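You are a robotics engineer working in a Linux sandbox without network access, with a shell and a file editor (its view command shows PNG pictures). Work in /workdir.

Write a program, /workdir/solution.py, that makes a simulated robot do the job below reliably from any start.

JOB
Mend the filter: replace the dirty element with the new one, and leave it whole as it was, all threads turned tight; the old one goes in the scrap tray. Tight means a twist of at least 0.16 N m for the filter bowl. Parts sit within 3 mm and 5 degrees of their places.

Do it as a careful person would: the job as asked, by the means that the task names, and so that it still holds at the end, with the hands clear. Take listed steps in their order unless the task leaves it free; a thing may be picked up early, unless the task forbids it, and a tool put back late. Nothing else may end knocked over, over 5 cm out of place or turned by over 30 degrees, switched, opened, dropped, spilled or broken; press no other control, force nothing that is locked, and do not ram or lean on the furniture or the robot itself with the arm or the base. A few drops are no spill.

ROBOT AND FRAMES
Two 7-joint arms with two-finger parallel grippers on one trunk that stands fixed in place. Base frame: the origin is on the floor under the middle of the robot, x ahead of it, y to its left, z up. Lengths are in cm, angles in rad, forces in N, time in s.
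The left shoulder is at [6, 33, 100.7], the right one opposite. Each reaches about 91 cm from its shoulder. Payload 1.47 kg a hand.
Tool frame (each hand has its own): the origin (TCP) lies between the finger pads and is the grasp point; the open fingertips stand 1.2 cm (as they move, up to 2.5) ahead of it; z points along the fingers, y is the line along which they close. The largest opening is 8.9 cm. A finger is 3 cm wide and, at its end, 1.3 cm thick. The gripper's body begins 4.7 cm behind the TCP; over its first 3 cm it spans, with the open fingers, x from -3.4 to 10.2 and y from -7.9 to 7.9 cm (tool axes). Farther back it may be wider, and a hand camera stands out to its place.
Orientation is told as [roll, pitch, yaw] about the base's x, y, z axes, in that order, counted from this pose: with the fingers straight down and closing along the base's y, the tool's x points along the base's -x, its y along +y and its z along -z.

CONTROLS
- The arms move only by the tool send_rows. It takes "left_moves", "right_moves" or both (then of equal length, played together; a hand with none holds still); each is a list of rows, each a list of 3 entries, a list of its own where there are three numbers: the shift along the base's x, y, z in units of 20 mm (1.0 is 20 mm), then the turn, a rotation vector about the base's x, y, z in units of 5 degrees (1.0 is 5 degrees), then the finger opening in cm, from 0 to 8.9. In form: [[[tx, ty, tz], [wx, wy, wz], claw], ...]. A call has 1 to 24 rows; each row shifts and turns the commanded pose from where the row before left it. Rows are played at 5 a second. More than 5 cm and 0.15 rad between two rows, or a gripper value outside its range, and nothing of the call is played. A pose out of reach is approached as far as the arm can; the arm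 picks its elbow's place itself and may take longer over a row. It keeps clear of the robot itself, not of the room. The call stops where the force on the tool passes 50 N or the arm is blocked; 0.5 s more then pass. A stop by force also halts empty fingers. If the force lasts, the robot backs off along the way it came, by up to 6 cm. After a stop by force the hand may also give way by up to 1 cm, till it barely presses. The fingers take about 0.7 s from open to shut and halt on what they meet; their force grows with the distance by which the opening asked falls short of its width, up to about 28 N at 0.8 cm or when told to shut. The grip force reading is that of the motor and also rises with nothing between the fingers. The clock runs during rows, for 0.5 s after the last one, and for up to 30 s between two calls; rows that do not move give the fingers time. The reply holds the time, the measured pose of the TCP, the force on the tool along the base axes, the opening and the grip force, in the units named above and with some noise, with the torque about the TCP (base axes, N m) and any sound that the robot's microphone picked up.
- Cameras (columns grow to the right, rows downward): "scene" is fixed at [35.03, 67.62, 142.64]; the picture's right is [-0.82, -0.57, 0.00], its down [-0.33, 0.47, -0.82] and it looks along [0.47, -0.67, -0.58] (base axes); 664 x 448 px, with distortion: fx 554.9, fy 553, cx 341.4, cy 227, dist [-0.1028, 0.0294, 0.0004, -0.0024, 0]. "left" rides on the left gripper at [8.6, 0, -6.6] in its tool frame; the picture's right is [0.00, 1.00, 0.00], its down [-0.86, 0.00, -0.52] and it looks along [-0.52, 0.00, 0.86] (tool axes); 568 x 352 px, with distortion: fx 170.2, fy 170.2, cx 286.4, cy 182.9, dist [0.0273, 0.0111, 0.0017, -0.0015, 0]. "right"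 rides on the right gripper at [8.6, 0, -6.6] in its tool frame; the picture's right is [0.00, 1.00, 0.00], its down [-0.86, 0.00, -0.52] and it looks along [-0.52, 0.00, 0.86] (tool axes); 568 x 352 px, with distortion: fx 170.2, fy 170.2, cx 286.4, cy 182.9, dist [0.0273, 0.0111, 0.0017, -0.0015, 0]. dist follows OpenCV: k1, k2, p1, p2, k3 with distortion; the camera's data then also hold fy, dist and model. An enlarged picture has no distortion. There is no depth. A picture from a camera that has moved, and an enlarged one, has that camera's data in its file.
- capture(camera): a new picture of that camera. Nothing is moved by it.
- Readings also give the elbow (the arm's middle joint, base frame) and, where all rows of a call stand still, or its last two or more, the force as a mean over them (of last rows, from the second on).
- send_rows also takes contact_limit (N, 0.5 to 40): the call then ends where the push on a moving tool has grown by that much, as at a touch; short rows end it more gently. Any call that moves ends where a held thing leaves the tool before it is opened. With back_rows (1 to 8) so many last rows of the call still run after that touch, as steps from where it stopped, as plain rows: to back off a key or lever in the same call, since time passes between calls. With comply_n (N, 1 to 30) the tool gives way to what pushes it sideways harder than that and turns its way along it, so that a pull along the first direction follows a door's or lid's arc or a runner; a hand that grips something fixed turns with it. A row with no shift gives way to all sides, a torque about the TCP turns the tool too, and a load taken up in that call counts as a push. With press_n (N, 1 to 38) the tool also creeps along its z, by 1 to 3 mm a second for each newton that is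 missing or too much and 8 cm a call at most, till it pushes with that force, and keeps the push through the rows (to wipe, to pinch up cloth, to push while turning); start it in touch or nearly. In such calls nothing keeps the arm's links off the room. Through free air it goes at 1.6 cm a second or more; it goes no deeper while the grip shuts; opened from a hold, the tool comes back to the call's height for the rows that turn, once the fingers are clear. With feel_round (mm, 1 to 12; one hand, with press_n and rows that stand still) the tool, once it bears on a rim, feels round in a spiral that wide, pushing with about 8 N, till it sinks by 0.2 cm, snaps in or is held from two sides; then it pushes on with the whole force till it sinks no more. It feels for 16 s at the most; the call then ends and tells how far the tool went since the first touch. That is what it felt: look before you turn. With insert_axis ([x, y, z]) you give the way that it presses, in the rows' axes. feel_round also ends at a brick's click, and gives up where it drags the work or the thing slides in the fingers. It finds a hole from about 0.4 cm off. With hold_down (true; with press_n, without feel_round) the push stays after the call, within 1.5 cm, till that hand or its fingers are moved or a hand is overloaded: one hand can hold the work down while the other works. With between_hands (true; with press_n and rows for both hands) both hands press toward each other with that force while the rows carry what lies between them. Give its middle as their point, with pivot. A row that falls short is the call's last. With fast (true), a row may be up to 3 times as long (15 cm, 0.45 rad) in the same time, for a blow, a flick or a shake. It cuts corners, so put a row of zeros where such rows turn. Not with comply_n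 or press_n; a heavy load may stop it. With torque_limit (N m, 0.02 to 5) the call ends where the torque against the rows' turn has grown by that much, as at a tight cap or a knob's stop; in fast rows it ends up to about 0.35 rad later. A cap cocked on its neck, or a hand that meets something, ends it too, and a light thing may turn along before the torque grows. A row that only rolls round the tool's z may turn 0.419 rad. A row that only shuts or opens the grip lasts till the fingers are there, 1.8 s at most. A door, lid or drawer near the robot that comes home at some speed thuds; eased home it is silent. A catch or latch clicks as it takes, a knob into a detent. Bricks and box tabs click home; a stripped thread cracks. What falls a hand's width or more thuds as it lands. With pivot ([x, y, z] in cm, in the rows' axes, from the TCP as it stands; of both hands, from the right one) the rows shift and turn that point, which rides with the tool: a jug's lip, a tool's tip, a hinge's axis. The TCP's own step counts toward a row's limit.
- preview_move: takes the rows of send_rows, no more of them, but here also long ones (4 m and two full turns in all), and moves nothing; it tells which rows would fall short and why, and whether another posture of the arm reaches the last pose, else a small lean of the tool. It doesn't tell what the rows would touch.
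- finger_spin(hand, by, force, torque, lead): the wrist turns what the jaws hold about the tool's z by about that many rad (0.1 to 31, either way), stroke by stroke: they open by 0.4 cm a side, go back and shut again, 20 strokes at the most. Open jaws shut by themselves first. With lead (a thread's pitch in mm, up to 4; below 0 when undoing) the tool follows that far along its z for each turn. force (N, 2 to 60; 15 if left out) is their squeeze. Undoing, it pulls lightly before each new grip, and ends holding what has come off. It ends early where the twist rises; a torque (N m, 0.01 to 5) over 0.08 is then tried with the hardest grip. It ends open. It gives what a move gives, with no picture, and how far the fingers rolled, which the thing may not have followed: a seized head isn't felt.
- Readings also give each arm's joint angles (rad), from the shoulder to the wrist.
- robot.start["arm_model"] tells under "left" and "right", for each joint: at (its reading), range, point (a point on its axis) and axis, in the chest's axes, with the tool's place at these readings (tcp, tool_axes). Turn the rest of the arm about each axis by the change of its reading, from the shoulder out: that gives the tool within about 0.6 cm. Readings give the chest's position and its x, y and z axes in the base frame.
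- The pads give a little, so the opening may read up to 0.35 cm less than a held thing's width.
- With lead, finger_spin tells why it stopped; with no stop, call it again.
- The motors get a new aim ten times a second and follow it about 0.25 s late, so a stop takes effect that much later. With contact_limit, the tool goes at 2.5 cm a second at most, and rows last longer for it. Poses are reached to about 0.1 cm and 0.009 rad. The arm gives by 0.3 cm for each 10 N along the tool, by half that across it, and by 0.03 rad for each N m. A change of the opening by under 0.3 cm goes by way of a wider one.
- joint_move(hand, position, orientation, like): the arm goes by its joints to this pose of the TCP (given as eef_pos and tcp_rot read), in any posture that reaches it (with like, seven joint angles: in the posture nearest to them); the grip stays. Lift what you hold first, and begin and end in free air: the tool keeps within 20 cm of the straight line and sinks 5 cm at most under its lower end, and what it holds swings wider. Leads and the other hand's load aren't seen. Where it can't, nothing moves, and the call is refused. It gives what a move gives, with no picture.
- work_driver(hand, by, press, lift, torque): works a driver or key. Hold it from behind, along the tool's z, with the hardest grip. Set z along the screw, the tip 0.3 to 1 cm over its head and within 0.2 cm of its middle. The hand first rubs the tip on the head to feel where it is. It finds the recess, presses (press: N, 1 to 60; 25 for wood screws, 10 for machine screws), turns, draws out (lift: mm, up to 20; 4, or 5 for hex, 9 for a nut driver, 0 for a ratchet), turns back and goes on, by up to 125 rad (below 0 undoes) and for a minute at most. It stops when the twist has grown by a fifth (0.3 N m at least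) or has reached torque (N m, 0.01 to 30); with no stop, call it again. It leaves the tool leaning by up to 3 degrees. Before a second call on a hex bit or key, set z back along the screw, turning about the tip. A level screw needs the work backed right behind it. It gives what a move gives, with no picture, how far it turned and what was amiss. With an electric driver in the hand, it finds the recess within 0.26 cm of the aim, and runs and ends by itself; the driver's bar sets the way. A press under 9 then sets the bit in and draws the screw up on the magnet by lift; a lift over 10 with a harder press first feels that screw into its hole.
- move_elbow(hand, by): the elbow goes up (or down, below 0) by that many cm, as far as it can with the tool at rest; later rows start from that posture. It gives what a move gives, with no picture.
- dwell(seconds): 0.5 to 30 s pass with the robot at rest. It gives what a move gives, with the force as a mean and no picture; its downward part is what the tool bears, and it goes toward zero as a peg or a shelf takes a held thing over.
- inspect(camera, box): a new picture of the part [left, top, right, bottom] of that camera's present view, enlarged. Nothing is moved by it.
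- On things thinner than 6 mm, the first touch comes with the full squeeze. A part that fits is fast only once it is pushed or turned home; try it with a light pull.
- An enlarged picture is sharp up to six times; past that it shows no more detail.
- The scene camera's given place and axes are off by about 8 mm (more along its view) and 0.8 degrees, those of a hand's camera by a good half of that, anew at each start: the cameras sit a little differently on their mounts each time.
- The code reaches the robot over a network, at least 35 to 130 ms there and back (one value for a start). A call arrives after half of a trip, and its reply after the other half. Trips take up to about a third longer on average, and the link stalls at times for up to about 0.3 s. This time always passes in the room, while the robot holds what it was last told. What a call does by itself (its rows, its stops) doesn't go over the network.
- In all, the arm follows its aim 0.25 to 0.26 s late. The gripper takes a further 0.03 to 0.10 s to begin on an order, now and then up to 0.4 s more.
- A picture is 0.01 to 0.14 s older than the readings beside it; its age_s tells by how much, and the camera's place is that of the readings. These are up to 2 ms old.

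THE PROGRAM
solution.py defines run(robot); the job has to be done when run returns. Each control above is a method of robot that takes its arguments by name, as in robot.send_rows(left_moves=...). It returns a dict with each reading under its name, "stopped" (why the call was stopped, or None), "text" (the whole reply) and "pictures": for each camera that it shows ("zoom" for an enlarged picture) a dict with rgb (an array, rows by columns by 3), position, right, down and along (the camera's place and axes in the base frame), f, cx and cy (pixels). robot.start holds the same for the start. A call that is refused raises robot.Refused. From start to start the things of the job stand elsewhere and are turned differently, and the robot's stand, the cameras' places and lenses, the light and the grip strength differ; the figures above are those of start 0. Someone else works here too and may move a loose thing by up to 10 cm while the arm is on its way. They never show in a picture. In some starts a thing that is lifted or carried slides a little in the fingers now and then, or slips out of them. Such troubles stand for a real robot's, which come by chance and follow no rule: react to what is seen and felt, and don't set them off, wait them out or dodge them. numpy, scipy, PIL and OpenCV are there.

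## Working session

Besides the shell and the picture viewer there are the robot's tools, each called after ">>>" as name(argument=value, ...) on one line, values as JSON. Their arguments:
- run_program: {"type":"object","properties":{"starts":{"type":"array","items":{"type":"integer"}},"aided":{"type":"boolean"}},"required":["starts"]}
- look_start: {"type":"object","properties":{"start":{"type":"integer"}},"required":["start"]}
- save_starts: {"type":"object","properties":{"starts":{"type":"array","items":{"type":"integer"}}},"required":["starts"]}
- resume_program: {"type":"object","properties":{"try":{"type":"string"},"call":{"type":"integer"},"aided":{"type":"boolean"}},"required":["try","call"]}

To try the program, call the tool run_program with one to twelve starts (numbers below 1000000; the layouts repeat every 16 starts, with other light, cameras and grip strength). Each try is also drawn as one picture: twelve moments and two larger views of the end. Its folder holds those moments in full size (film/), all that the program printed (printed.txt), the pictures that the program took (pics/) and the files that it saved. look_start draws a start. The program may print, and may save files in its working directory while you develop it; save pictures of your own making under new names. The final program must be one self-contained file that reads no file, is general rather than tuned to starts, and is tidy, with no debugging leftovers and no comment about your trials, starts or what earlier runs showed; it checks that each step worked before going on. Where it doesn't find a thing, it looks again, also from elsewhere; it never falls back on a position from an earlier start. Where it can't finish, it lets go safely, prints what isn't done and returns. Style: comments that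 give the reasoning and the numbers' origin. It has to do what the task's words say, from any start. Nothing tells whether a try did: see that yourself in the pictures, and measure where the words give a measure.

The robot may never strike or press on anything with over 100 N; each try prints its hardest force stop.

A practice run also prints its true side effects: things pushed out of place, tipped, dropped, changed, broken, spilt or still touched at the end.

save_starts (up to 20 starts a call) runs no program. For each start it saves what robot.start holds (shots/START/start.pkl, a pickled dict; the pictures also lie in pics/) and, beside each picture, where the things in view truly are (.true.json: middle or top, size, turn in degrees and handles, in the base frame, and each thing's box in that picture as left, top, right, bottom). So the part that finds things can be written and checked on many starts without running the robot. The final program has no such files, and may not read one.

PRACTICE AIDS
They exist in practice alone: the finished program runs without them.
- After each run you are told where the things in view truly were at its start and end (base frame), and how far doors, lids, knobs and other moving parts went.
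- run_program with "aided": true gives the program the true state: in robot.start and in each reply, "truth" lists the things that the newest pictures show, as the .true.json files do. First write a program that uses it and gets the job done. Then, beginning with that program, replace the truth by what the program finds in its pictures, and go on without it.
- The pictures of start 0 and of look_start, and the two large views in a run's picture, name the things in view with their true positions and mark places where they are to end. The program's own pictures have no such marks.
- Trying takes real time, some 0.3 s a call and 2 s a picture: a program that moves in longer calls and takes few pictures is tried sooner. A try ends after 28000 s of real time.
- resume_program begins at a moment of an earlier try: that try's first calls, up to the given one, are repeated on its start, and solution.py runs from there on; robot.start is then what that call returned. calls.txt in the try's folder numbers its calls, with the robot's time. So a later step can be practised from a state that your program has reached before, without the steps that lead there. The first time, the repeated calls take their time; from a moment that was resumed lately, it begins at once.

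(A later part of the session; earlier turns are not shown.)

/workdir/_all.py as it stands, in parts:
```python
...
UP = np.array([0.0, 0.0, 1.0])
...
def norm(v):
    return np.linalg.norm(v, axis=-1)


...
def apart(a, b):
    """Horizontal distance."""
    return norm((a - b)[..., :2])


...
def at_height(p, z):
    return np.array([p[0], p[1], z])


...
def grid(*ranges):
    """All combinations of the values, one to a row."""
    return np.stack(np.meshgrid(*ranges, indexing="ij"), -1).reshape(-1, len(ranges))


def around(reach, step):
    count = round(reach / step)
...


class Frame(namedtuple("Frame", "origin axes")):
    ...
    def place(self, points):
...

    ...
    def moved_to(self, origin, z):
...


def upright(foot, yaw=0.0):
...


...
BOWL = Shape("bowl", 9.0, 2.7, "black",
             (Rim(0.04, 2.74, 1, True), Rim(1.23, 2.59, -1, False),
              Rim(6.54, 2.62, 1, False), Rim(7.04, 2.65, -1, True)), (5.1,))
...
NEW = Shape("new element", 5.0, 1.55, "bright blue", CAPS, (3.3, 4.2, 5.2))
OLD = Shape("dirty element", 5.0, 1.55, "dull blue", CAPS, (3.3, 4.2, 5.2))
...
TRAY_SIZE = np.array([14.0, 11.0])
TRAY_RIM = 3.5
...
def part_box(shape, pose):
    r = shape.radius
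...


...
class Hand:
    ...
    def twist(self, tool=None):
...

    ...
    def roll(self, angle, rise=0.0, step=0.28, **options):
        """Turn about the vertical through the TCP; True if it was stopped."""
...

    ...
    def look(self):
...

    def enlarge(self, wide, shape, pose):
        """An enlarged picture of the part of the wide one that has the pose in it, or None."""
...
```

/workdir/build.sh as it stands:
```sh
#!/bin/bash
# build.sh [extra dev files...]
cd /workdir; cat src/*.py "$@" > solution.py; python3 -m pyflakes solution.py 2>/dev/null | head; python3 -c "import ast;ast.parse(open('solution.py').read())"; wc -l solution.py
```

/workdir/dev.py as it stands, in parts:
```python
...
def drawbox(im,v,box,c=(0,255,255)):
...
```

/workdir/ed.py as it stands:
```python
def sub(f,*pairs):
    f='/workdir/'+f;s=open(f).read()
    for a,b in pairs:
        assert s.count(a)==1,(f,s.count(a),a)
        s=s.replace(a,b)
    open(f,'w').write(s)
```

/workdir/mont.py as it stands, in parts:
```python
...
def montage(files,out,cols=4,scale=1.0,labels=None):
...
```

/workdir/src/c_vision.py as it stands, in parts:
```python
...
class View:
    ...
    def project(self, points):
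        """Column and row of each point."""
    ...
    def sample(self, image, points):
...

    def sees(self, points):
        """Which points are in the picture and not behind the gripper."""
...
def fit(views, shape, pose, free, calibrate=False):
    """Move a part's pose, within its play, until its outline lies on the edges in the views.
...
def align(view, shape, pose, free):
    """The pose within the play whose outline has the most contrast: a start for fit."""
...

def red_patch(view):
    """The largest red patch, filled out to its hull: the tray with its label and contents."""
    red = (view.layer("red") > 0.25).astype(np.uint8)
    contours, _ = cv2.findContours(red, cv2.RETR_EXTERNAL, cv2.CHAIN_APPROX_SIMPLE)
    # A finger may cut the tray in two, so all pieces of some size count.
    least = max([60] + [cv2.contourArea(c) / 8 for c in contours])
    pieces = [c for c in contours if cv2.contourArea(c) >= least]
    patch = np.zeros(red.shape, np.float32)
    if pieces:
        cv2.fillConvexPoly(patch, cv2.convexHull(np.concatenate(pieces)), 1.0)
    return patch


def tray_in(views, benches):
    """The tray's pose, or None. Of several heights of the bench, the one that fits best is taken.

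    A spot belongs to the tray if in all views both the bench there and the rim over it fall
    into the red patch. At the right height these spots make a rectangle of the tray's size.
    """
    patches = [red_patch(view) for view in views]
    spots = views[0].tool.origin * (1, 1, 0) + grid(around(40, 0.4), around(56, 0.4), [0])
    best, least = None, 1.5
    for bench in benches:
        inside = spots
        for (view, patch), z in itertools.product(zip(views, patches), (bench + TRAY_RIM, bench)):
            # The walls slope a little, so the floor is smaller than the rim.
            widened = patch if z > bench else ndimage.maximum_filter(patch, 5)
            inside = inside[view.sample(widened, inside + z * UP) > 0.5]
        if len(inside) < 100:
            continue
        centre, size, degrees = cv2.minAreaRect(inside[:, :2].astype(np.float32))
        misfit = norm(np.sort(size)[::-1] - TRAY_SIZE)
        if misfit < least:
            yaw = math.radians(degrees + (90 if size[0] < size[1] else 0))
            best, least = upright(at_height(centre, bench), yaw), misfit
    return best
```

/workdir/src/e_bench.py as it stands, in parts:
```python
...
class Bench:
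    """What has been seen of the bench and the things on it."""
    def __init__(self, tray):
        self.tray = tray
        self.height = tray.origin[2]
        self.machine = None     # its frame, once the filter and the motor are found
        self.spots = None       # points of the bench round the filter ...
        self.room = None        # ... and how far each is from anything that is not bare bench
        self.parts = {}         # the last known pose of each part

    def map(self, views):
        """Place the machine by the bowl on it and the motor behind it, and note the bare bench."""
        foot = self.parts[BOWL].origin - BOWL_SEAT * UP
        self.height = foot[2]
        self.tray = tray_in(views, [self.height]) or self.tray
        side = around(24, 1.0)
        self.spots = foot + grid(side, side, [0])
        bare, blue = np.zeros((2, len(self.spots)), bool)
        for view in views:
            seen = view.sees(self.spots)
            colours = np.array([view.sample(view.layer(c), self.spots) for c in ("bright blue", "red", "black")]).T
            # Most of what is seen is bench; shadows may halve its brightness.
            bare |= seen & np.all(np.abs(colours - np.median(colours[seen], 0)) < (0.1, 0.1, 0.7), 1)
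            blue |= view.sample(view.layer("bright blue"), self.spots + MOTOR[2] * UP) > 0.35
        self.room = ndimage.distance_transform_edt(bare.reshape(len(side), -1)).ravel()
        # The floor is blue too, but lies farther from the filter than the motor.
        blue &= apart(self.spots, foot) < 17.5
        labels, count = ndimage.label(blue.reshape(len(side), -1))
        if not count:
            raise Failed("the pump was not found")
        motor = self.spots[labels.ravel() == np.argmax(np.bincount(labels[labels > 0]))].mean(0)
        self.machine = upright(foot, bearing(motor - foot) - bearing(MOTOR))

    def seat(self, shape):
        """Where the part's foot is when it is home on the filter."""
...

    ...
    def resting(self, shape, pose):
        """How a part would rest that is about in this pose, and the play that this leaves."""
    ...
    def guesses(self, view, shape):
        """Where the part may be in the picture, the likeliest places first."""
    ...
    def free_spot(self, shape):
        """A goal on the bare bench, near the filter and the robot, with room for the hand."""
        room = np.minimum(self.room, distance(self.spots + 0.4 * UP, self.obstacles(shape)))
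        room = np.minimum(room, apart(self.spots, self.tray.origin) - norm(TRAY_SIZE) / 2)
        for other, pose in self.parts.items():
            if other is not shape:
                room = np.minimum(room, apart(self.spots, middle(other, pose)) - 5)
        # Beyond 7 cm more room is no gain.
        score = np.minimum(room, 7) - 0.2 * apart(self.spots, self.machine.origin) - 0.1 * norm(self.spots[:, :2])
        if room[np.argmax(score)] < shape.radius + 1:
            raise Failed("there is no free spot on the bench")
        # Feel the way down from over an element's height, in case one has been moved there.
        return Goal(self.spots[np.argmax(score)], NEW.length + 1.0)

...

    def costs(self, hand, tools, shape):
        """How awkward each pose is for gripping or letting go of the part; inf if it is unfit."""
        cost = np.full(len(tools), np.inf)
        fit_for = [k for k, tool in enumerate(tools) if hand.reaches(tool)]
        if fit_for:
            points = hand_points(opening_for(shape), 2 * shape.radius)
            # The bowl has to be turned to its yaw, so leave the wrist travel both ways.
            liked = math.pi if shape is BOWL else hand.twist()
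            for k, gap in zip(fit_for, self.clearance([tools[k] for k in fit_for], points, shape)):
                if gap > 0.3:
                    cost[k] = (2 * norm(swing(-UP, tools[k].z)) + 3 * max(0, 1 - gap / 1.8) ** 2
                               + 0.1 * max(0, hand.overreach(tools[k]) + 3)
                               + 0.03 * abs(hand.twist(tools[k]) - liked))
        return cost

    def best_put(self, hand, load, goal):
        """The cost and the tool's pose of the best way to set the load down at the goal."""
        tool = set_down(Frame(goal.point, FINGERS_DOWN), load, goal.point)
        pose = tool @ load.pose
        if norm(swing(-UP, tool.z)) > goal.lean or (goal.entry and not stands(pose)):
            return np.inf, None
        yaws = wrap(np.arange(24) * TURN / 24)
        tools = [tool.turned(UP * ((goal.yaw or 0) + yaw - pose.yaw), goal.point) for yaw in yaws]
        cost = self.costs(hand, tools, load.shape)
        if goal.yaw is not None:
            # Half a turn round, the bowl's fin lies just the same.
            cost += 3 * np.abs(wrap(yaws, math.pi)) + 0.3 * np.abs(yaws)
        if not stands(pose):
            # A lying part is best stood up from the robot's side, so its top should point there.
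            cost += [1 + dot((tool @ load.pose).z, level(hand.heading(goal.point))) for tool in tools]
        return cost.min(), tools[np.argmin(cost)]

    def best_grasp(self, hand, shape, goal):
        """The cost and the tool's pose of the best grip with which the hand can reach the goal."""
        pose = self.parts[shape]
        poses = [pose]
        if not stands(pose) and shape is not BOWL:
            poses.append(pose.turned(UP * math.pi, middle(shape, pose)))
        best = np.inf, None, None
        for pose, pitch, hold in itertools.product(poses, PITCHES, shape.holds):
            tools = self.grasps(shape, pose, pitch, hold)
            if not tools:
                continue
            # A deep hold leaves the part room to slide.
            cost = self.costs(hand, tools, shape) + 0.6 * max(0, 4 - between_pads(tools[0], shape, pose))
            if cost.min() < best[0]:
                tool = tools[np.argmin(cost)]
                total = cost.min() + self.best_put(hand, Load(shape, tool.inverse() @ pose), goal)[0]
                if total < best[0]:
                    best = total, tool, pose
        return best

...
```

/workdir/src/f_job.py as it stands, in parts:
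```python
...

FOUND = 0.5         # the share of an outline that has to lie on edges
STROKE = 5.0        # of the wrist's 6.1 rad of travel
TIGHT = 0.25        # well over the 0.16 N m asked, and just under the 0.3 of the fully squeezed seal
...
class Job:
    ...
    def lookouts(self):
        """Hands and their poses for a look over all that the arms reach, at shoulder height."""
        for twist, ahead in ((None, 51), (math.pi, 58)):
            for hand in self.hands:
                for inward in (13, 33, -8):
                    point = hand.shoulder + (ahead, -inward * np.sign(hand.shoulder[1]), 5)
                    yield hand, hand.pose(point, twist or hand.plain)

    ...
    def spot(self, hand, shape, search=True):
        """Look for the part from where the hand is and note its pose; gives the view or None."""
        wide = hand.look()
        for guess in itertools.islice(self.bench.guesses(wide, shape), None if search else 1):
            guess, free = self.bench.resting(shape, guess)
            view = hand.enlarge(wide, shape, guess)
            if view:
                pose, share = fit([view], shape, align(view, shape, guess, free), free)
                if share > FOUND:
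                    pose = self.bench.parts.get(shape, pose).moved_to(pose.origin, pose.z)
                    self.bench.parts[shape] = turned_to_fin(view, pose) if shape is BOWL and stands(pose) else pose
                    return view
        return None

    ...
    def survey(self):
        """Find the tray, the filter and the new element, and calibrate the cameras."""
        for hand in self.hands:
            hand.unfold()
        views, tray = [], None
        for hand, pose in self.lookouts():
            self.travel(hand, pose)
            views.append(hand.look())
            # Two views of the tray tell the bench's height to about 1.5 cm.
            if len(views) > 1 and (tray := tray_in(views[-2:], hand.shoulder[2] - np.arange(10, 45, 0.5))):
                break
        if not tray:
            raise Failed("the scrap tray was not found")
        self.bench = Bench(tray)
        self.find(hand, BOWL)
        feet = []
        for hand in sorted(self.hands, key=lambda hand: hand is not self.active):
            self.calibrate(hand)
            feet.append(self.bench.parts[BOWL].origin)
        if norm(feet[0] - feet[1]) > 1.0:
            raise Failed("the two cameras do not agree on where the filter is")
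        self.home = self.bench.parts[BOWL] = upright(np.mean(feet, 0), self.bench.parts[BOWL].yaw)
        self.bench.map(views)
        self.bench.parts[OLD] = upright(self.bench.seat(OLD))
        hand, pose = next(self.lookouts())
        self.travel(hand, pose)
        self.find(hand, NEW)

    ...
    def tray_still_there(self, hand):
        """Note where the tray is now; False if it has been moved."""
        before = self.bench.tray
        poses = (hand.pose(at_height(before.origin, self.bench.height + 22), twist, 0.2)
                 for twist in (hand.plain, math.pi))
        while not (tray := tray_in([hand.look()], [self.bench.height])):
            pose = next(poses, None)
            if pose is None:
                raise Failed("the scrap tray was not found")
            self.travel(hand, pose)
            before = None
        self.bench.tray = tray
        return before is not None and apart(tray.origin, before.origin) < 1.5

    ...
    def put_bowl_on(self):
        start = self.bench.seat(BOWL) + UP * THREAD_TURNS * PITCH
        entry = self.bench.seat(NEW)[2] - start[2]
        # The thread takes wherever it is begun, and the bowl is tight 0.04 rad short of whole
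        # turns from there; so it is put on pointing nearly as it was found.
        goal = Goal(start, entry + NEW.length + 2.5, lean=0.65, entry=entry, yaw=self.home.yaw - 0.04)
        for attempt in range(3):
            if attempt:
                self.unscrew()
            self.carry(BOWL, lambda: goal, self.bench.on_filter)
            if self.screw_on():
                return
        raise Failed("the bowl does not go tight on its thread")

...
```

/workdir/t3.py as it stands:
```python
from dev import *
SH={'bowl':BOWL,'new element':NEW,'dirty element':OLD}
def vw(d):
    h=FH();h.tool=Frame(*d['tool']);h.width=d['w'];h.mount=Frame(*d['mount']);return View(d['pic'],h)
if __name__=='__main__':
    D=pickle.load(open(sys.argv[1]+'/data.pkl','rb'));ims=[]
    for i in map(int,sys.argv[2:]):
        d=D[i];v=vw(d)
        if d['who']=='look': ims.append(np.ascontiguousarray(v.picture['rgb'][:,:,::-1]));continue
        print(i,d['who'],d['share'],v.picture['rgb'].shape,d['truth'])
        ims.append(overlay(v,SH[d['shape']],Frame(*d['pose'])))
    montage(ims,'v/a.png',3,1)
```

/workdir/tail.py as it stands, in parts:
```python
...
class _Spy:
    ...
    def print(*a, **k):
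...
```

```bash
cd /workdir && cp -r src src_019 && python3 - <<'E'
from ed import sub
sub('src/c_vision.py',
('''def tray_in(views, benches):
    """The tray's pose, or None. Of several heights of the bench, the one that fits best is taken.

    A spot belongs to the tray if in all views both the bench there and the rim over it fall
    into the red patch. At the right height these spots make a rectangle of the tray's size.
    """
    patches = [red_patch(view) for view in views]
    spots = views[0].tool.origin * (1, 1, 0) + grid(around(40, 0.4), around(56, 0.4), [0])
    best, least = None, 1.5
    for bench in benches:
        inside = spots
        for (view, patch), z in itertools.product(zip(views, patches), (bench + TRAY_RIM, bench)):
            # The walls slope a little, so the floor is smaller than the rim.
            widened = patch if z > bench else ndimage.maximum_filter(patch, 5)
            inside = inside[view.sample(widened, inside + z * UP) > 0.5]
        if len(inside) < 100:
''','''def tray_in(view, benches):
    """The tray's pose, or None. Of several heights of the bench, the one that fits best is taken.

    A spot belongs to the tray if both the bench there and the rim over it fall into the red
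    patch. At the right height these spots make a rectangle of the tray's size.
    """
    patch = red_patch(view)
    # The walls slope a little, so the floor is smaller than the rim.
    widened = ndimage.maximum_filter(patch, 5)
    spots = view.tool.origin * (1, 1, 0) + grid(around(40, 0.4), around(56, 0.4), [0])
    best, least = None, 1.5
    for bench in benches:
        inside = spots[view.sample(patch, spots + (bench + TRAY_RIM) * UP) > 0.5]
        inside = inside[view.sample(widened, inside + bench * UP) > 0.5]
        if len(inside) < 100:
'''),
('''            best, least = upright(at_height(centre, bench), yaw), misfit
    return best
''','''            best, least = upright(at_height(centre, bench), yaw), misfit
    if best and len(benches) > 1:
        # A tray that is partly out of sight looks smaller, and would give a wrong height.
        x, y = TRAY_SIZE / 2 + 1
        if not view.sees(best.place(grid((-x, x), (-y, y), (0, TRAY_RIM)))).all():
            return None
    return best
'''))
sub('src/e_bench.py',
('''        self.room = None        # ... and how far each is from anything that is not bare bench
''','''        self.room = None        # ... how far each is from anything that is not bare bench ...
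        self.inland = None      # ... and how far from the bench's edge
'''),
('''tray_in(views, [self.height]) or self.tray''','''tray_in(views[-1], [self.height]) or self.tray'''),
('''        self.room = ndimage.distance_transform_edt(bare.reshape(len(side), -1)).ravel()
''','''        room = ndimage.distance_transform_edt(bare.reshape(len(side), -1))
        top = filled_hull(np.argwhere(room > 2)[:, ::-1], room.shape)
        self.room, self.inland = room.ravel(), ndimage.distance_transform_edt(top).ravel()
'''),
('''        """A goal on the bare bench, near the filter and the robot, with room for the hand."""''',
 '''        """A goal on the bare bench, near the filter and the robot, with room for the hand.

        It is also well away from the edge, over which a part that slips might roll.
        """'''),
('''        # Beyond 7 cm more room is no gain.
        score = np.minimum(room, 7) - 0.2 * apart(self.spots, self.machine.origin) - 0.1 * norm(self.spots[:, :2])
''','''        # Beyond 7 cm of room and 14 cm from the edge, more is no gain.
        score = (np.minimum(room, 7) + 0.35 * np.minimum(self.inland, 14)
                 - 0.2 * apart(self.spots, self.machine.origin) - 0.1 * norm(self.spots[:, :2]))
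'''),
('''    def costs(self, hand, tools, shape):
        """How awkward each pose is for gripping or letting go of the part; inf if it is unfit."""''',
'''    def costs(self, hand, tools, shape, liked):
        """How awkward each pose is for gripping or letting go of the part; inf if it is unfit.

        Of poses that are otherwise alike, those near the liked twist are better.
        """'''),
('''            # The bowl has to be turned to its yaw, so leave the wrist travel both ways.
            liked = math.pi if shape is BOWL else hand.twist()
''',''),
('''        cost = self.costs(hand, tools, load.shape)
''','''        cost = self.costs(hand, tools, load.shape, hand.twist())
'''),
('''        best = np.inf, None, None
        for pose, pitch''','''        # The bowl has to be turned to its yaw, so leave the wrist travel both ways.
        liked = math.pi if shape is BOWL else hand.twist()
        best = np.inf, None, None
        for pose, pitch'''),
('''            cost = self.costs(hand, tools, shape) + 0.6''','''            cost = self.costs(hand, tools, shape, liked) + 0.6'''))
sub('src/c_vision.py',
('''def red_patch(view):''','''def filled_hull(points, size):
    """A picture of that size that is 1 within the hull of the points (column, row) and else 0."""
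    image = np.zeros(size, np.float32)
    if len(points):
        cv2.fillConvexPoly(image, cv2.convexHull(np.array(points, np.int32)), 1.0)
    return image


def red_patch(view):'''),
('''    pieces = [c for c in contours if cv2.contourArea(c) >= least]
    patch = np.zeros(red.shape, np.float32)
    if pieces:
        cv2.fillConvexPoly(patch, cv2.convexHull(np.concatenate(pieces)), 1.0)
    return patch
''','''    return filled_hull([point for c in contours if cv2.contourArea(c) >= least for point in c], red.shape)
'''))
sub('src/f_job.py',
('''FOUND = 0.5         # the share of an outline that has to lie on edges
''','''# The share of an outline that has to lie on edges: where the part is expected, and elsewhere.
# The card's print and the bench's edge can give up to a half by chance.
FOUND, FOUND_ANEW = 0.5, 0.63
'''),
('''        for twist, ahead in ((None, 51), (math.pi, 58)):
            for hand in self.hands:
                for inward in (13, 33, -8):
''','''        for twist, ahead, inwards in ((None, 51, (13, 33)), (math.pi, 58, (33, 13, -8))):
            for hand in self.hands:
                for inward in inwards:
'''),
('''        wide = hand.look()
        for guess in itertools.islice(self.bench.guesses(wide, shape), None if search else 1):
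''','''        wide = hand.look()
        last = self.bench.parts.get(shape)
        for guess in self.bench.guesses(wide, shape) if search else [last]:
'''),
('''                if share > FOUND:
                    pose = self.bench.parts.get(shape, pose).moved_to(pose.origin, pose.z)
''','''                if share > (FOUND if guess is last else FOUND_ANEW):
                    pose = (last or pose).moved_to(pose.origin, pose.z)
'''),
('''            guess, free = self.bench.resting(shape, guess)
            view = hand.enlarge(wide, shape, guess)
            if view:
                pose, share = fit([view], shape, align(view, shape, guess, free), free)
''','''            pose, free = self.bench.resting(shape, guess)
            view = hand.enlarge(wide, shape, pose)
            if view:
                pose, share = fit([view], shape, align(view, shape, pose, free), free)
'''),
('''            # Two views of the tray tell the bench's height to about 1.5 cm.
            if len(views) > 1 and (tray := tray_in(views[-2:], hand.shoulder[2] - np.arange(10, 45, 0.5))):
''','''            # The tray's size tells the bench's height to about 2 cm; a second view of the bench
            # fills in what the first has hidden.
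            if len(views) > 1 and (tray := tray_in(views[-1], hand.shoulder[2] - np.arange(10, 45, 0.5))):
'''),
('''tray_in([hand.look()], [self.bench.height])''','''tray_in(hand.look(), [self.bench.height])'''),
('''is tight 0.04 rad short''','''is tight 0.08 rad short'''),('self.home.yaw - 0.04','self.home.yaw - 0.08'))
E
cat > t7.py <<'E'
from t3 import *
seen=set();ims=[]
for f in sorted(glob.glob('runs/01[89]_*/data.pkl')):
    n=int(f.split('start')[1].split('/')[0])%16
    D=pickle.load(open(f,'rb'));T={**D[0]['all'],**D[1]['all']}
    if n in seen: continue
    seen.add(n)
    V=[vw(D[0]),vw(D[1])];b=Bench(upright(np.array(T['scrap tray']['centre'])-[0,0,1.7]))
    b.parts[BOWL]=upright(np.array(T['filter bowl']['centre'])-[0,0,4.5]);b.map(V)
    b.parts[NEW]=upright(np.array(T['element']['centre'])-[0,0,2.5]);b.parts[OLD]=upright(b.seat(OLD))
    g=b.free_spot(BOWL);k=np.argmin(apart(b.spots,g.point))
    print(n,'filter',b.machine.origin[:2],'new',T['element']['centre'][:2],'tray',T['scrap tray']['centre'][:2],'->',g.point[:2],'rel',(g.point-b.machine.origin)[:2],'room %.1f inland %.1f'%(b.room[k],b.inland[k]))
    im=np.ascontiguousarray(V[0].picture['rgb'][:,:,::-1]).copy();drawbox(im,V[0],part_box(BOWL,upright(g.point)))
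    for u,w in zip(*V[0].project(b.spots[(b.inland>0)&(b.inland<1.5)])): cv2.circle(im,(int(u),int(w)),1,(0,255,0),-1)
    ims.append(im)
montage(ims,'v/a.png',4,.8)
E
python3 t7.py
```

```text
0 filter [68.5  4. ] new [72.9, 20.5] tray [62.3, -18.3] -> [61.5 17. ] rel [-7. 13.] room 10.6 inland 11.0
1 filter [68.5 14. ] new [69.8, 25.3] tray [61.0, -12.1] -> [57.5 19. ] rel [-11.   5.] room 8.0 inland 9.0
2 filter [68.5  4. ] new [55.7, 18.1] tray [60.8, -19.1] -> [68.5 17. ] rel [ 0. 13.] room 7.3 inland 17.0
3 filter [68.5  9. ] new [74.7, 17.4] tray [67.0, -20.7] -> [63.5 22. ] rel [-5. 13.] room 13.0 inland 13.0
4 filter [68.5 14. ] new [70.4, 29.2] tray [63.1, -8.5] -> [57.5 19. ] rel [-11.   5.] room 9.0 inland 8.0
5 filter [68.5  4. ] new [73.5, 13.4] tray [61.1, -13.6] -> [62.5 18. ] rel [-6. 14.] room 10.8 inland 12.0
6 filter [68.5  4. ] new [70.6, 14.0] tray [61.9, -14.6] -> [57.5  9. ] rel [-11.   5.] room 9.0 inland 7.0
7 filter [68.5  4. ] new [65.1, 32.1] tray [72.0, -24.4] -> [64.5 17. ] rel [-4. 13.] room 8.9 inland 14.0
8 filter [68.5  9. ] new [59.4, 19.7] tray [67.2, -14.3] -> [71.5 22. ] rel [ 3. 13.] room 8.2 inland 22.0
9 filter [68.5  4. ] new [77.0, 27.3] tray [61.8, -16.1] -> [63.5 17. ] rel [-5. 13.] room 9.4 inland 14.0
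10 filter [68.5 14. ] new [76.3, 25.6] tray [67.9, -13.8] -> [63.5 27. ] rel [-5. 13.] room 14.0 inland 14.0
11 filter [68.5 -1. ] new [62.3, 10.6] tray [70.3, -23.0] -> [74.5 13. ] rel [ 6. 14.] room 10.2 inland 15.1
12 filter [68.5 14. ] new [59.3, 27.4] tray [70.4, -9.6] -> [71.5 27. ] rel [ 3. 13.] room 9.5 inland 19.0
13 filter [68.5  9. ] new [56.5, 19.2] tray [69.1, -21.9] -> [68.5 22. ] rel [ 0. 13.] room 10.0 inland 18.0
14 filter [68.5  4. ] new [65.1, 22.5] tray [63.1, -25.6] -> [60.5 -8. ] rel [ -8. -12.] room 11.0 inland 10.0
15 filter [68.5 -1. ] new [69.7, 20.8] tray [60.6, -24.3] -> [64.5 11. ] rel [-4. 12.] room 8.1 inland 13.0
```

View /workdir/v/a.png

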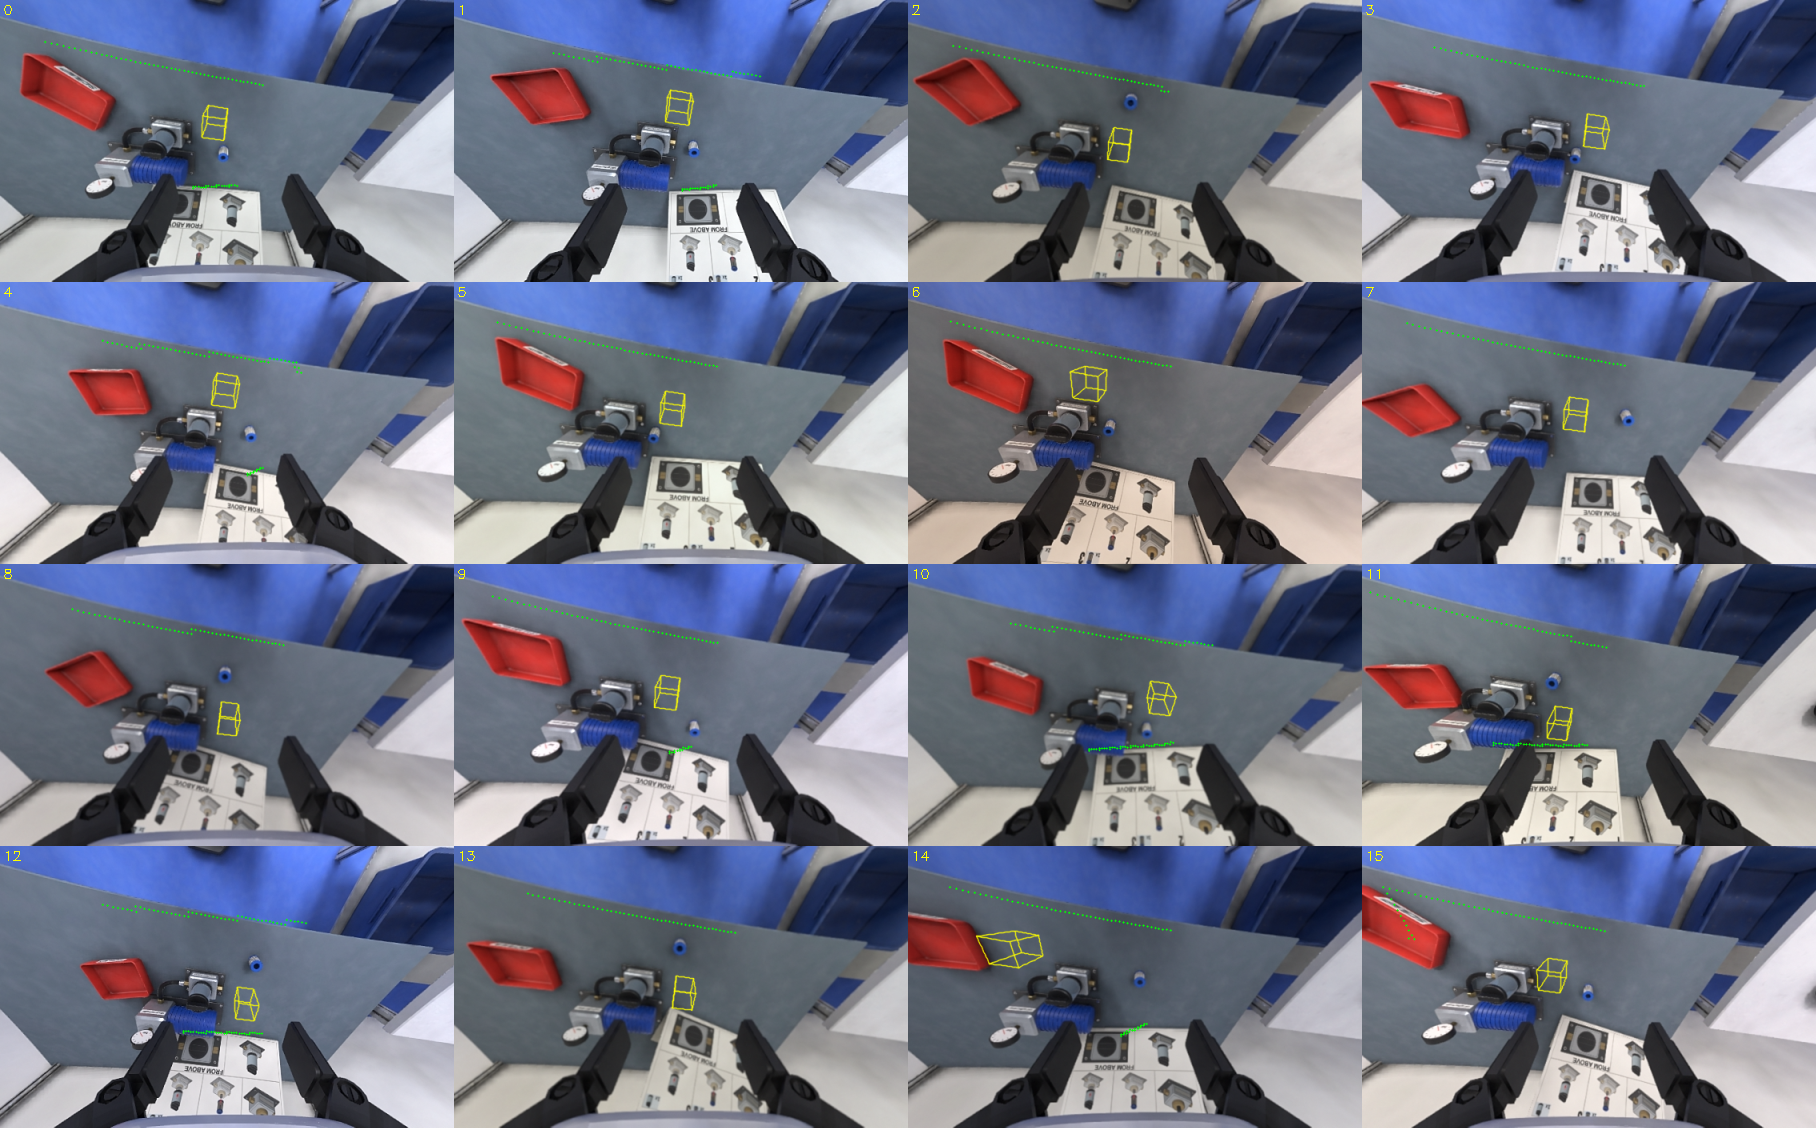

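```bash
cd /workdir && python3 - <<'E'
from ed import sub
sub('src/e_bench.py',('7 cm of room and 14 cm from the edge','6.5 cm of room and 13 cm from the edge'),('np.minimum(room, 7) + 0.35 * np.minimum(self.inland, 14)','np.minimum(room, 6.5) + 0.5 * np.minimum(self.inland, 13)'))
E
python3 t7.py
cat > fault.py <<'E'

# ======== development: forced drops ========
import traceback as _tb
_F = {}
def FAULT(spy, name, k):
    if not _F:
        rng = np.random.default_rng(int(spy.start['pictures']['scene']['rgb'].astype(np.int64).sum()) + SEED)
        steps = rng.choice(['take_bowl_off', 'scrap_old_element', 'fit_new_element', 'put_bowl_on'], NDROP, replace=False, p=PD)
        _F.update(plan={s: rng.uniform(0.15, 1.0) for s in steps}, rng=rng)
        print('FAULTS', _F['plan'], file=spy.log)
    if name != 'send_rows' or not spy.job or not spy.job.active or not spy.job.active.load: return
    st = [f.name for f in _tb.extract_stack()]
    step = next((s for s in _F['plan'] if s in st), None)
    if not step or 'travel' not in st or 'put' not in st: return
    hand = spy.job.active; key = hand.side + '_moves'; rows = [list(r) for r in k[key]]
    if sum(math.hypot(*r[0][:2]) for r in rows) < 2: return
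    i = min(int(_F['plan'].pop(step) * len(rows)), len(rows) - 1)
    rows = rows[:i + 2]; rows += [[[0, 0, 0], [0, 0, 0], 0.0]] * (i + 5 - len(rows))
    rows = [[r[0], r[1], hand.width + 0.8 if i <= j < i + 2 else 0.0] for j, r in enumerate(rows)]
    print('DROP', step, 'row', i, 'of', len(k[key]), file=spy.log)
    return {**k, key: rows[:24]}
E
echo "SEED=0;NDROP=2;PD=[.25,.25,.25,.25]" > fpar.py; ./build.sh fpar.py fault.py tail.py
```

```text
0 filter [68.5  4. ] new [72.9, 20.5] tray [62.3, -18.3] -> [62.5 16. ] rel [-6. 12.] room 9.2 inland 12.0
1 filter [68.5 14. ] new [69.8, 25.3] tray [61.0, -12.1] -> [60.5  3. ] rel [ -8. -11.] room 8.5 inland 11.0
2 filter [68.5  4. ] new [55.7, 18.1] tray [60.8, -19.1] -> [67.5 17. ] rel [-1. 13.] room 7.6 inland 16.0
3 filter [68.5  9. ] new [74.7, 17.4] tray [67.0, -20.7] -> [63.5 22. ] rel [-5. 13.] room 13.0 inland 13.0
4 filter [68.5 14. ] new [70.4, 29.2] tray [63.1, -8.5] -> [59.5 24. ] rel [-9. 10.] room 11.0 inland 10.0
5 filter [68.5  4. ] new [73.5, 13.4] tray [61.1, -13.6] -> [63.5 19. ] rel [-5. 15.] room 11.2 inland 13.0
6 filter [68.5  4. ] new [70.6, 14.0] tray [61.9, -14.6] -> [63.5 23. ] rel [-5. 19.] room 12.8 inland 13.0
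7 filter [68.5  4. ] new [65.1, 32.1] tray [72.0, -24.4] -> [63.5 17. ] rel [-5. 13.] room 9.4 inland 13.0
8 filter [68.5  9. ] new [59.4, 19.7] tray [67.2, -14.3] -> [71.5 22. ] rel [ 3. 13.] room 8.2 inland 22.0
9 filter [68.5  4. ] new [77.0, 27.3] tray [61.8, -16.1] -> [62.5 17. ] rel [-6. 13.] room 10.0 inland 13.0
10 filter [68.5 14. ] new [76.3, 25.6] tray [67.9, -13.8] -> [62.5 26. ] rel [-6. 12.] room 13.0 inland 13.0
11 filter [68.5 -1. ] new [62.3, 10.6] tray [70.3, -23.0] -> [73.5 12. ] rel [ 5. 13.] room 9.1 inland 16.3
12 filter [68.5 14. ] new [59.3, 27.4] tray [70.4, -9.6] -> [71.5 27. ] rel [ 3. 13.] room 9.5 inland 19.0
13 filter [68.5  9. ] new [56.5, 19.2] tray [69.1, -21.9] -> [68.5 22. ] rel [ 0. 13.] room 10.0 inland 18.0
14 filter [68.5  4. ] new [65.1, 22.5] tray [63.1, -25.6] -> [61.5 -8. ] rel [ -7. -12.] room 10.0 inland 11.0
15 filter [68.5 -1. ] new [69.7, 20.8] tray [60.6, -24.3] -> [64.5 11. ] rel [-4. 12.] room 8.1 inland 13.0
1462 solution.py
```

>>> run_program(starts=[32,33,34,35,36,37,38,39,43,45,46,47], aided=true)

```text
start 32: the program ran to its end; ended at 260 s after 199 calls; force stops 0; side effects: none; picture: runs/020_start32/film.png
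truly, at the start (base frame, cm): element middle [72.9, 20.5, 76.5], turned 51.0 degrees; filter bowl middle [68.5, 4.0, 83.0], turned -90.0 degrees; dirty element middle [68.5, 4.0, 82.0], turned -90.0 degrees; filter scrap top [62.3, -18.3, 74.4], turned -122.0 degrees; scrap tray middle [62.3, -18.3, 75.7], turned -122.0 degrees
truly, at the end (base frame, cm): element middle [74.5, 23.5, 76.5], turned 45.0 degrees; filter bowl middle [72.1, 19.7, 76.6], turned 60.0 degrees; dirty element middle [68.5, 3.9, 82.0], turned -93.0 degrees; filter scrap top [62.3, -18.3, 74.4], turned -122.0 degrees; scrap tray middle [62.3, -18.3, 75.7], turned -122.0 degrees
done: find the parts
the bowl has left the fingers
stopped, as the bowl lies where the fingers cannot get at it. Not done: take the bowl off; put the dirty element in the scrap tray; fit the new element; screw the bowl on tight

start 33: the program ran to its end; ended at 330 s after 262 calls; force stops 0; side effects: none; picture: runs/020_start33/film.png
truly, at the start (base frame, cm): element middle [69.8, 25.3, 76.5], turned -150.0 degrees; filter bowl middle [68.5, 14.0, 83.0], turned -90.0 degrees; dirty element middle [68.5, 14.0, 82.0], turned -90.0 degrees; filter scrap top [61.0, -12.1, 74.4], turned -73.0 degrees; scrap tray middle [61.0, -12.1, 75.7], turned -73.0 degrees
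truly, at the end (base frame, cm): element middle [69.8, 25.3, 76.5], turned -150.0 degrees; filter bowl middle [72.1, 5.5, 77.8], turned -97.0 degrees; dirty element middle [68.5, 14.0, 82.0], turned -90.0 degrees; filter scrap top [61.0, -12.1, 74.4], turned -73.0 degrees; scrap tray middle [61.0, -12.1, 75.7], turned -73.0 degrees
done: find the parts
the bowl has left the fingers
stopped, as the bowl was not found. Not done: take the bowl off; put the dirty element in the scrap tray; fit the new element; screw the bowl on tight

start 34: the program ran to its end; ended at 210 s after 130 calls; force stops 0; side effects: filter old was dropped, not set down; picture: runs/020_start34/film.png
truly, at the start (base frame, cm): element middle [55.7, 18.1, 76.5], turned 82.0 degrees; filter bowl middle [68.5, 4.0, 83.0], turned -90.0 degrees; dirty element middle [68.5, 4.0, 82.0], turned -90.0 degrees; filter scrap top [60.8, -19.1, 74.4], turned -61.0 degrees; scrap tray middle [60.8, -19.1, 75.7], turned -61.0 degrees
truly, at the end (base frame, cm): element middle [55.7, 18.1, 76.5], turned 82.0 degrees; filter bowl middle [67.7, 17.0, 78.5], turned -30.0 degrees; dirty element middle [66.4, -8.1, 75.6], turned 119.0 degrees; filter scrap top [60.8, -19.1, 74.4], turned -61.0 degrees; scrap tray middle [60.8, -19.1, 75.7], turned -61.0 degrees
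done: find the parts
done: take the bowl off
the dirty element has left the fingers
stopped, as the dirty element lies where the fingers cannot get at it. Not done: put the dirty element in the scrap tray; fit the new element; screw the bowl on tight

start 35: the program ran to its end; ended at 307 s after 264 calls; force stops 0; side effects: filter bowl on the floor; picture: runs/020_start35/film.png
truly, at the start (base frame, cm): element middle [74.7, 17.4, 76.5], turned -155.0 degrees; filter bowl middle [68.5, 9.0, 83.0], turned -90.0 degrees; dirty element middle [68.5, 9.0, 82.0], turned -90.0 degrees; filter scrap top [67.0, -20.7, 74.4], turned -95.0 degrees; scrap tray middle [67.0, -20.7, 75.7], turned -95.0 degrees
truly, at the end (base frame, cm): element middle [74.7, 17.4, 76.5], turned -155.0 degrees; dirty element middle [68.5, 9.0, 82.0], turned -90.0 degrees; filter scrap top [67.0, -20.7, 74.4], turned -95.0 degrees; scrap tray middle [67.0, -20.7, 75.7], turned -95.0 degrees
done: find the parts
the bowl has left the fingers
stopped, as the bowl was not found. Not done: take the bowl off; put the dirty element in the scrap tray; fit the new element; screw the bowl on tight

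start 36: the program ran to its end; ended at 444 s after 299 calls; force stops 0; side effects: none; picture: runs/020_start36/film.png
truly, at the start (base frame, cm): element middle [70.4, 29.2, 76.5], turned -156.0 degrees; filter bowl middle [68.5, 14.0, 83.0], turned -90.0 degrees; dirty element middle [68.5, 14.0, 82.0], turned -90.0 degrees; filter scrap top [63.1, -8.5, 74.4], turned -81.0 degrees; plastic cup middle [35.0, 88.0, 90.8], turned -81.0 degrees; plastic cup middle [22.0, 88.0, 90.8], turned -90.0 degrees; cup stack middle [35.0, 88.0, 87.7], turned -81.0 degrees; cup stack middle [22.0, 88.0, 87.7], turned -90.0 degrees; scrap tray middle [63.1, -8.5, 75.7], turned -81.0 degrees; plastic cup middle [35.0, 101.0, 90.8], turned -63.0 degrees; cup stack middle [35.0, 101.0, 87.7], turned -63.0 degrees
truly, at the end (base frame, cm): element middle [68.5, 13.9, 82.0], turned 152.0 degrees; filter bowl middle [68.5, 14.0, 83.0], turned -97.0 degrees; dirty element middle [63.4, -7.6, 76.0], turned -91.0 degrees; filter scrap top [63.1, -8.5, 74.4], turned -81.0 degrees; scrap tray middle [63.1, -8.5, 75.7], turned -81.0 degrees
done: find the parts
done: take the bowl off
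the dirty element has left the fingers
done: put the dirty element in the scrap tray
the new element has left the fingers
done: fit the new element
the bowl was turned down with 0.25 N m
done: screw the bowl on tight

start 37: the program ran to its end; ended at 383 s after 255 calls; force stops 0; side effects: none; picture: runs/020_start37/film.png
truly, at the start (base frame, cm): element middle [73.5, 13.4, 76.5], turned -32.0 degrees; filter bowl middle [68.5, 4.0, 83.0], turned -90.0 degrees; dirty element middle [68.5, 4.0, 82.0], turned -90.0 degrees; filter scrap top [61.1, -13.6, 74.4], turned -110.0 degrees; scrap tray middle [61.1, -13.6, 75.7], turned -110.0 degrees
truly, at the end (base frame, cm): element middle [68.4, 4.0, 82.0], turned -33.0 degrees; filter bowl middle [68.5, 4.0, 83.0], turned -88.0 degrees; dirty element middle [61.0, -13.5, 76.9], turned -30.0 degrees; filter scrap top [61.1, -13.6, 74.4], turned -110.0 degrees; scrap tray middle [61.1, -13.6, 75.7], turned -110.0 degrees
done: find the parts
done: take the bowl off
the dirty element has left the fingers
done: put the dirty element in the scrap tray
the new element has left the fingers
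done: fit the new element
the bowl was turned down with 0.26 N m
done: screw the bowl on tight

start 38: the program ran to its end; ended at 387 s after 321 calls; force stops 0; side effects: none; picture: runs/020_start38/film.png
truly, at the start (base frame, cm): element middle [70.6, 14.0, 76.5], turned 18.0 degrees; filter bowl middle [68.5, 4.0, 83.0], turned -90.0 degrees; dirty element middle [68.5, 4.0, 82.0], turned -90.0 degrees; filter scrap top [61.9, -14.6, 74.4], turned -113.0 degrees; scrap tray middle [61.9, -14.6, 75.7], turned -113.0 degrees
truly, at the end (base frame, cm): element middle [70.6, 14.0, 76.5], turned 18.0 degrees; filter bowl middle [63.5, 23.0, 76.6], turned 74.0 degrees; dirty element middle [68.5, 4.0, 82.0], turned -90.0 degrees; filter scrap top [61.9, -14.6, 74.4], turned -113.0 degrees; scrap tray middle [61.9, -14.6, 75.7], turned -113.0 degrees
done: find the parts
the bowl has left the fingers
stopped, as the bowl could not be put in its place. Not done: take the bowl off; put the dirty element in the scrap tray; fit the new element; screw the bowl on tight

start 39: the program ran to its end; ended at 378 s after 309 calls; force stops 0; side effects: none; picture: runs/020_start39/film.png
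truly, at the start (base frame, cm): element middle [65.1, 32.1, 76.5], turned 103.0 degrees; filter bowl middle [68.5, 4.0, 83.0], turned -90.0 degrees; dirty element middle [68.5, 4.0, 82.0], turned -90.0 degrees; filter scrap top [72.0, -24.4, 74.4], turned -64.0 degrees; scrap tray middle [72.0, -24.4, 75.7], turned -64.0 degrees
truly, at the end (base frame, cm): element middle [65.1, 32.1, 76.5], turned 103.0 degrees; filter bowl middle [61.5, 15.8, 76.7], turned 72.0 degrees; dirty element middle [68.5, 4.0, 82.0], turned -90.0 degrees; filter scrap top [72.0, -24.4, 74.4], turned -64.0 degrees; scrap tray middle [72.0, -24.4, 75.7], turned -64.0 degrees
done: find the parts
the bowl has left the fingers
stopped, as the bowl could not be put in its place. Not done: take the bowl off; put the dirty element in the scrap tray; fit the new element; screw the bowl on tight

start 43: the program ran to its end; ended at 258 s after 164 calls; force stops 0; side effects: none; picture: runs/020_start43/film.png
truly, at the start (base frame, cm): element middle [62.3, 10.6, 76.5], turned -168.0 degrees; filter bowl middle [68.5, -1.0, 83.0], turned -90.0 degrees; dirty element middle [68.5, -1.0, 82.0], turned -90.0 degrees; filter scrap top [70.3, -23.0, 74.4], turned -79.0 degrees
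truly, at the end (base frame, cm): element middle [65.6, 4.6, 77.0], turned -180.0 degrees; filter bowl middle [59.6, -10.7, 78.5], turned -40.0 degrees; dirty element middle [70.1, -22.9, 76.9], turned -105.0 degrees; filter scrap top [70.3, -23.0, 74.4], turned -79.0 degrees; scrap tray middle [70.3, -23.0, 75.7], turned -79.0 degrees
done: find the parts
the bowl has left the fingers
done: take the bowl off
done: put the dirty element in the scrap tray
the new element has left the fingers
stopped, as the new element lies where the fingers cannot get at it. Not done: fit the new element; screw the bowl on tight

start 45: the program ran to its end; ended at 397 s after 321 calls; force stops 0; side effects: none; picture: runs/020_start45/film.png
truly, at the start (base frame, cm): element middle [56.5, 19.2, 76.5], turned -44.0 degrees; filter bowl middle [68.5, 9.0, 83.0], turned -90.0 degrees; dirty element middle [68.5, 9.0, 82.0], turned -90.0 degrees; filter scrap top [69.1, -21.9, 74.4], turned -89.0 degrees
truly, at the end (base frame, cm): element middle [53.9, 20.8, 76.5], turned -70.0 degrees; filter bowl middle [62.2, 32.8, 78.5], turned -12.0 degrees; dirty element middle [68.5, 9.0, 82.0], turned -90.0 degrees; filter scrap top [69.1, -21.9, 74.4], turned -89.0 degrees; scrap tray middle [69.1, -21.9, 75.7], turned -89.0 degrees
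done: find the parts
the bowl has left the fingers
stopped, as the bowl could not be put in its place. Not done: take the bowl off; put the dirty element in the scrap tray; fit the new element; screw the bowl on tight

start 46: the program ran to its end; ended at 168 s after 102 calls; force stops 0; side effects: none; picture: runs/020_start46/film.png
truly, at the start (base frame, cm): element middle [65.1, 22.5, 76.5], turned -65.0 degrees; filter bowl middle [68.5, 4.0, 83.0], turned -90.0 degrees; dirty element middle [68.5, 4.0, 82.0], turned -90.0 degrees; filter scrap top [63.1, -25.6, 74.4], turned -88.0 degrees
truly, at the end (base frame, cm): element middle [65.1, 22.5, 76.5], turned -65.0 degrees; filter bowl middle [59.9, -14.5, 76.7], turned 27.0 degrees; dirty element middle [68.5, 4.0, 82.0], turned -90.0 degrees; filter scrap top [63.1, -26.8, 74.4], turned -91.0 degrees; scrap tray middle [63.1, -26.8, 75.7], turned -91.0 degrees
done: find the parts
the bowl has left the fingers
stopped, as the bowl lies where the fingers cannot get at it. Not done: take the bowl off; put the dirty element in the scrap tray; fit the new element; screw the bowl on tight

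start 47: the program ran to its end; ended at 311 s after 192 calls; force stops 0; side effects: none; picture: runs/020_start47/film.png
truly, at the start (base frame, cm): element middle [69.7, 20.8, 76.5], turned -23.0 degrees; filter bowl middle [68.5, -1.0, 83.0], turned -90.0 degrees; dirty element middle [68.5, -1.0, 82.0], turned -90.0 degrees; filter scrap top [60.6, -24.3, 74.4], turned -120.0 degrees; plastic cup middle [35.0, 73.0, 90.8], turned -81.0 degrees; plastic cup middle [22.0, 73.0, 90.8], turned -90.0 degrees; cup stack middle [35.0, 73.0, 87.7], turned -81.0 degrees; cup stack middle [22.0, 73.0, 87.7], turned -90.0 degrees; plastic cup middle [35.0, 86.0, 90.8], turned -63.0 degrees; scrap tray middle [60.6, -24.3, 75.7], turned -120.0 degrees; plastic cup middle [22.0, 86.0, 90.8], turned -72.0 degrees; cup stack middle [35.0, 86.0, 87.7], turned -63.0 degrees; cup stack middle [22.0, 86.0, 87.7], turned -72.0 degrees; duct tape middle [55.0, 80.0, 82.4], turned 0.0 degrees
truly, at the end (base frame, cm): element middle [70.2, 10.6, 75.6], turned -12.0 degrees; filter bowl middle [63.6, 11.0, 78.5], turned 2.0 degrees; dirty element middle [60.6, -23.8, 76.9], turned -163.0 degrees; filter scrap top [60.7, -24.3, 74.4], turned -120.0 degrees; scrap tray middle [60.7, -24.3, 75.7], turned -120.0 degrees
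done: find the parts
done: take the bowl off
the dirty element has left the fingers
done: put the dirty element in the scrap tray
the new element has left the fingers
stopped, as the new element lies where the fingers cannot get at it. Not done: fit the new element; screw the bowl on tight
```

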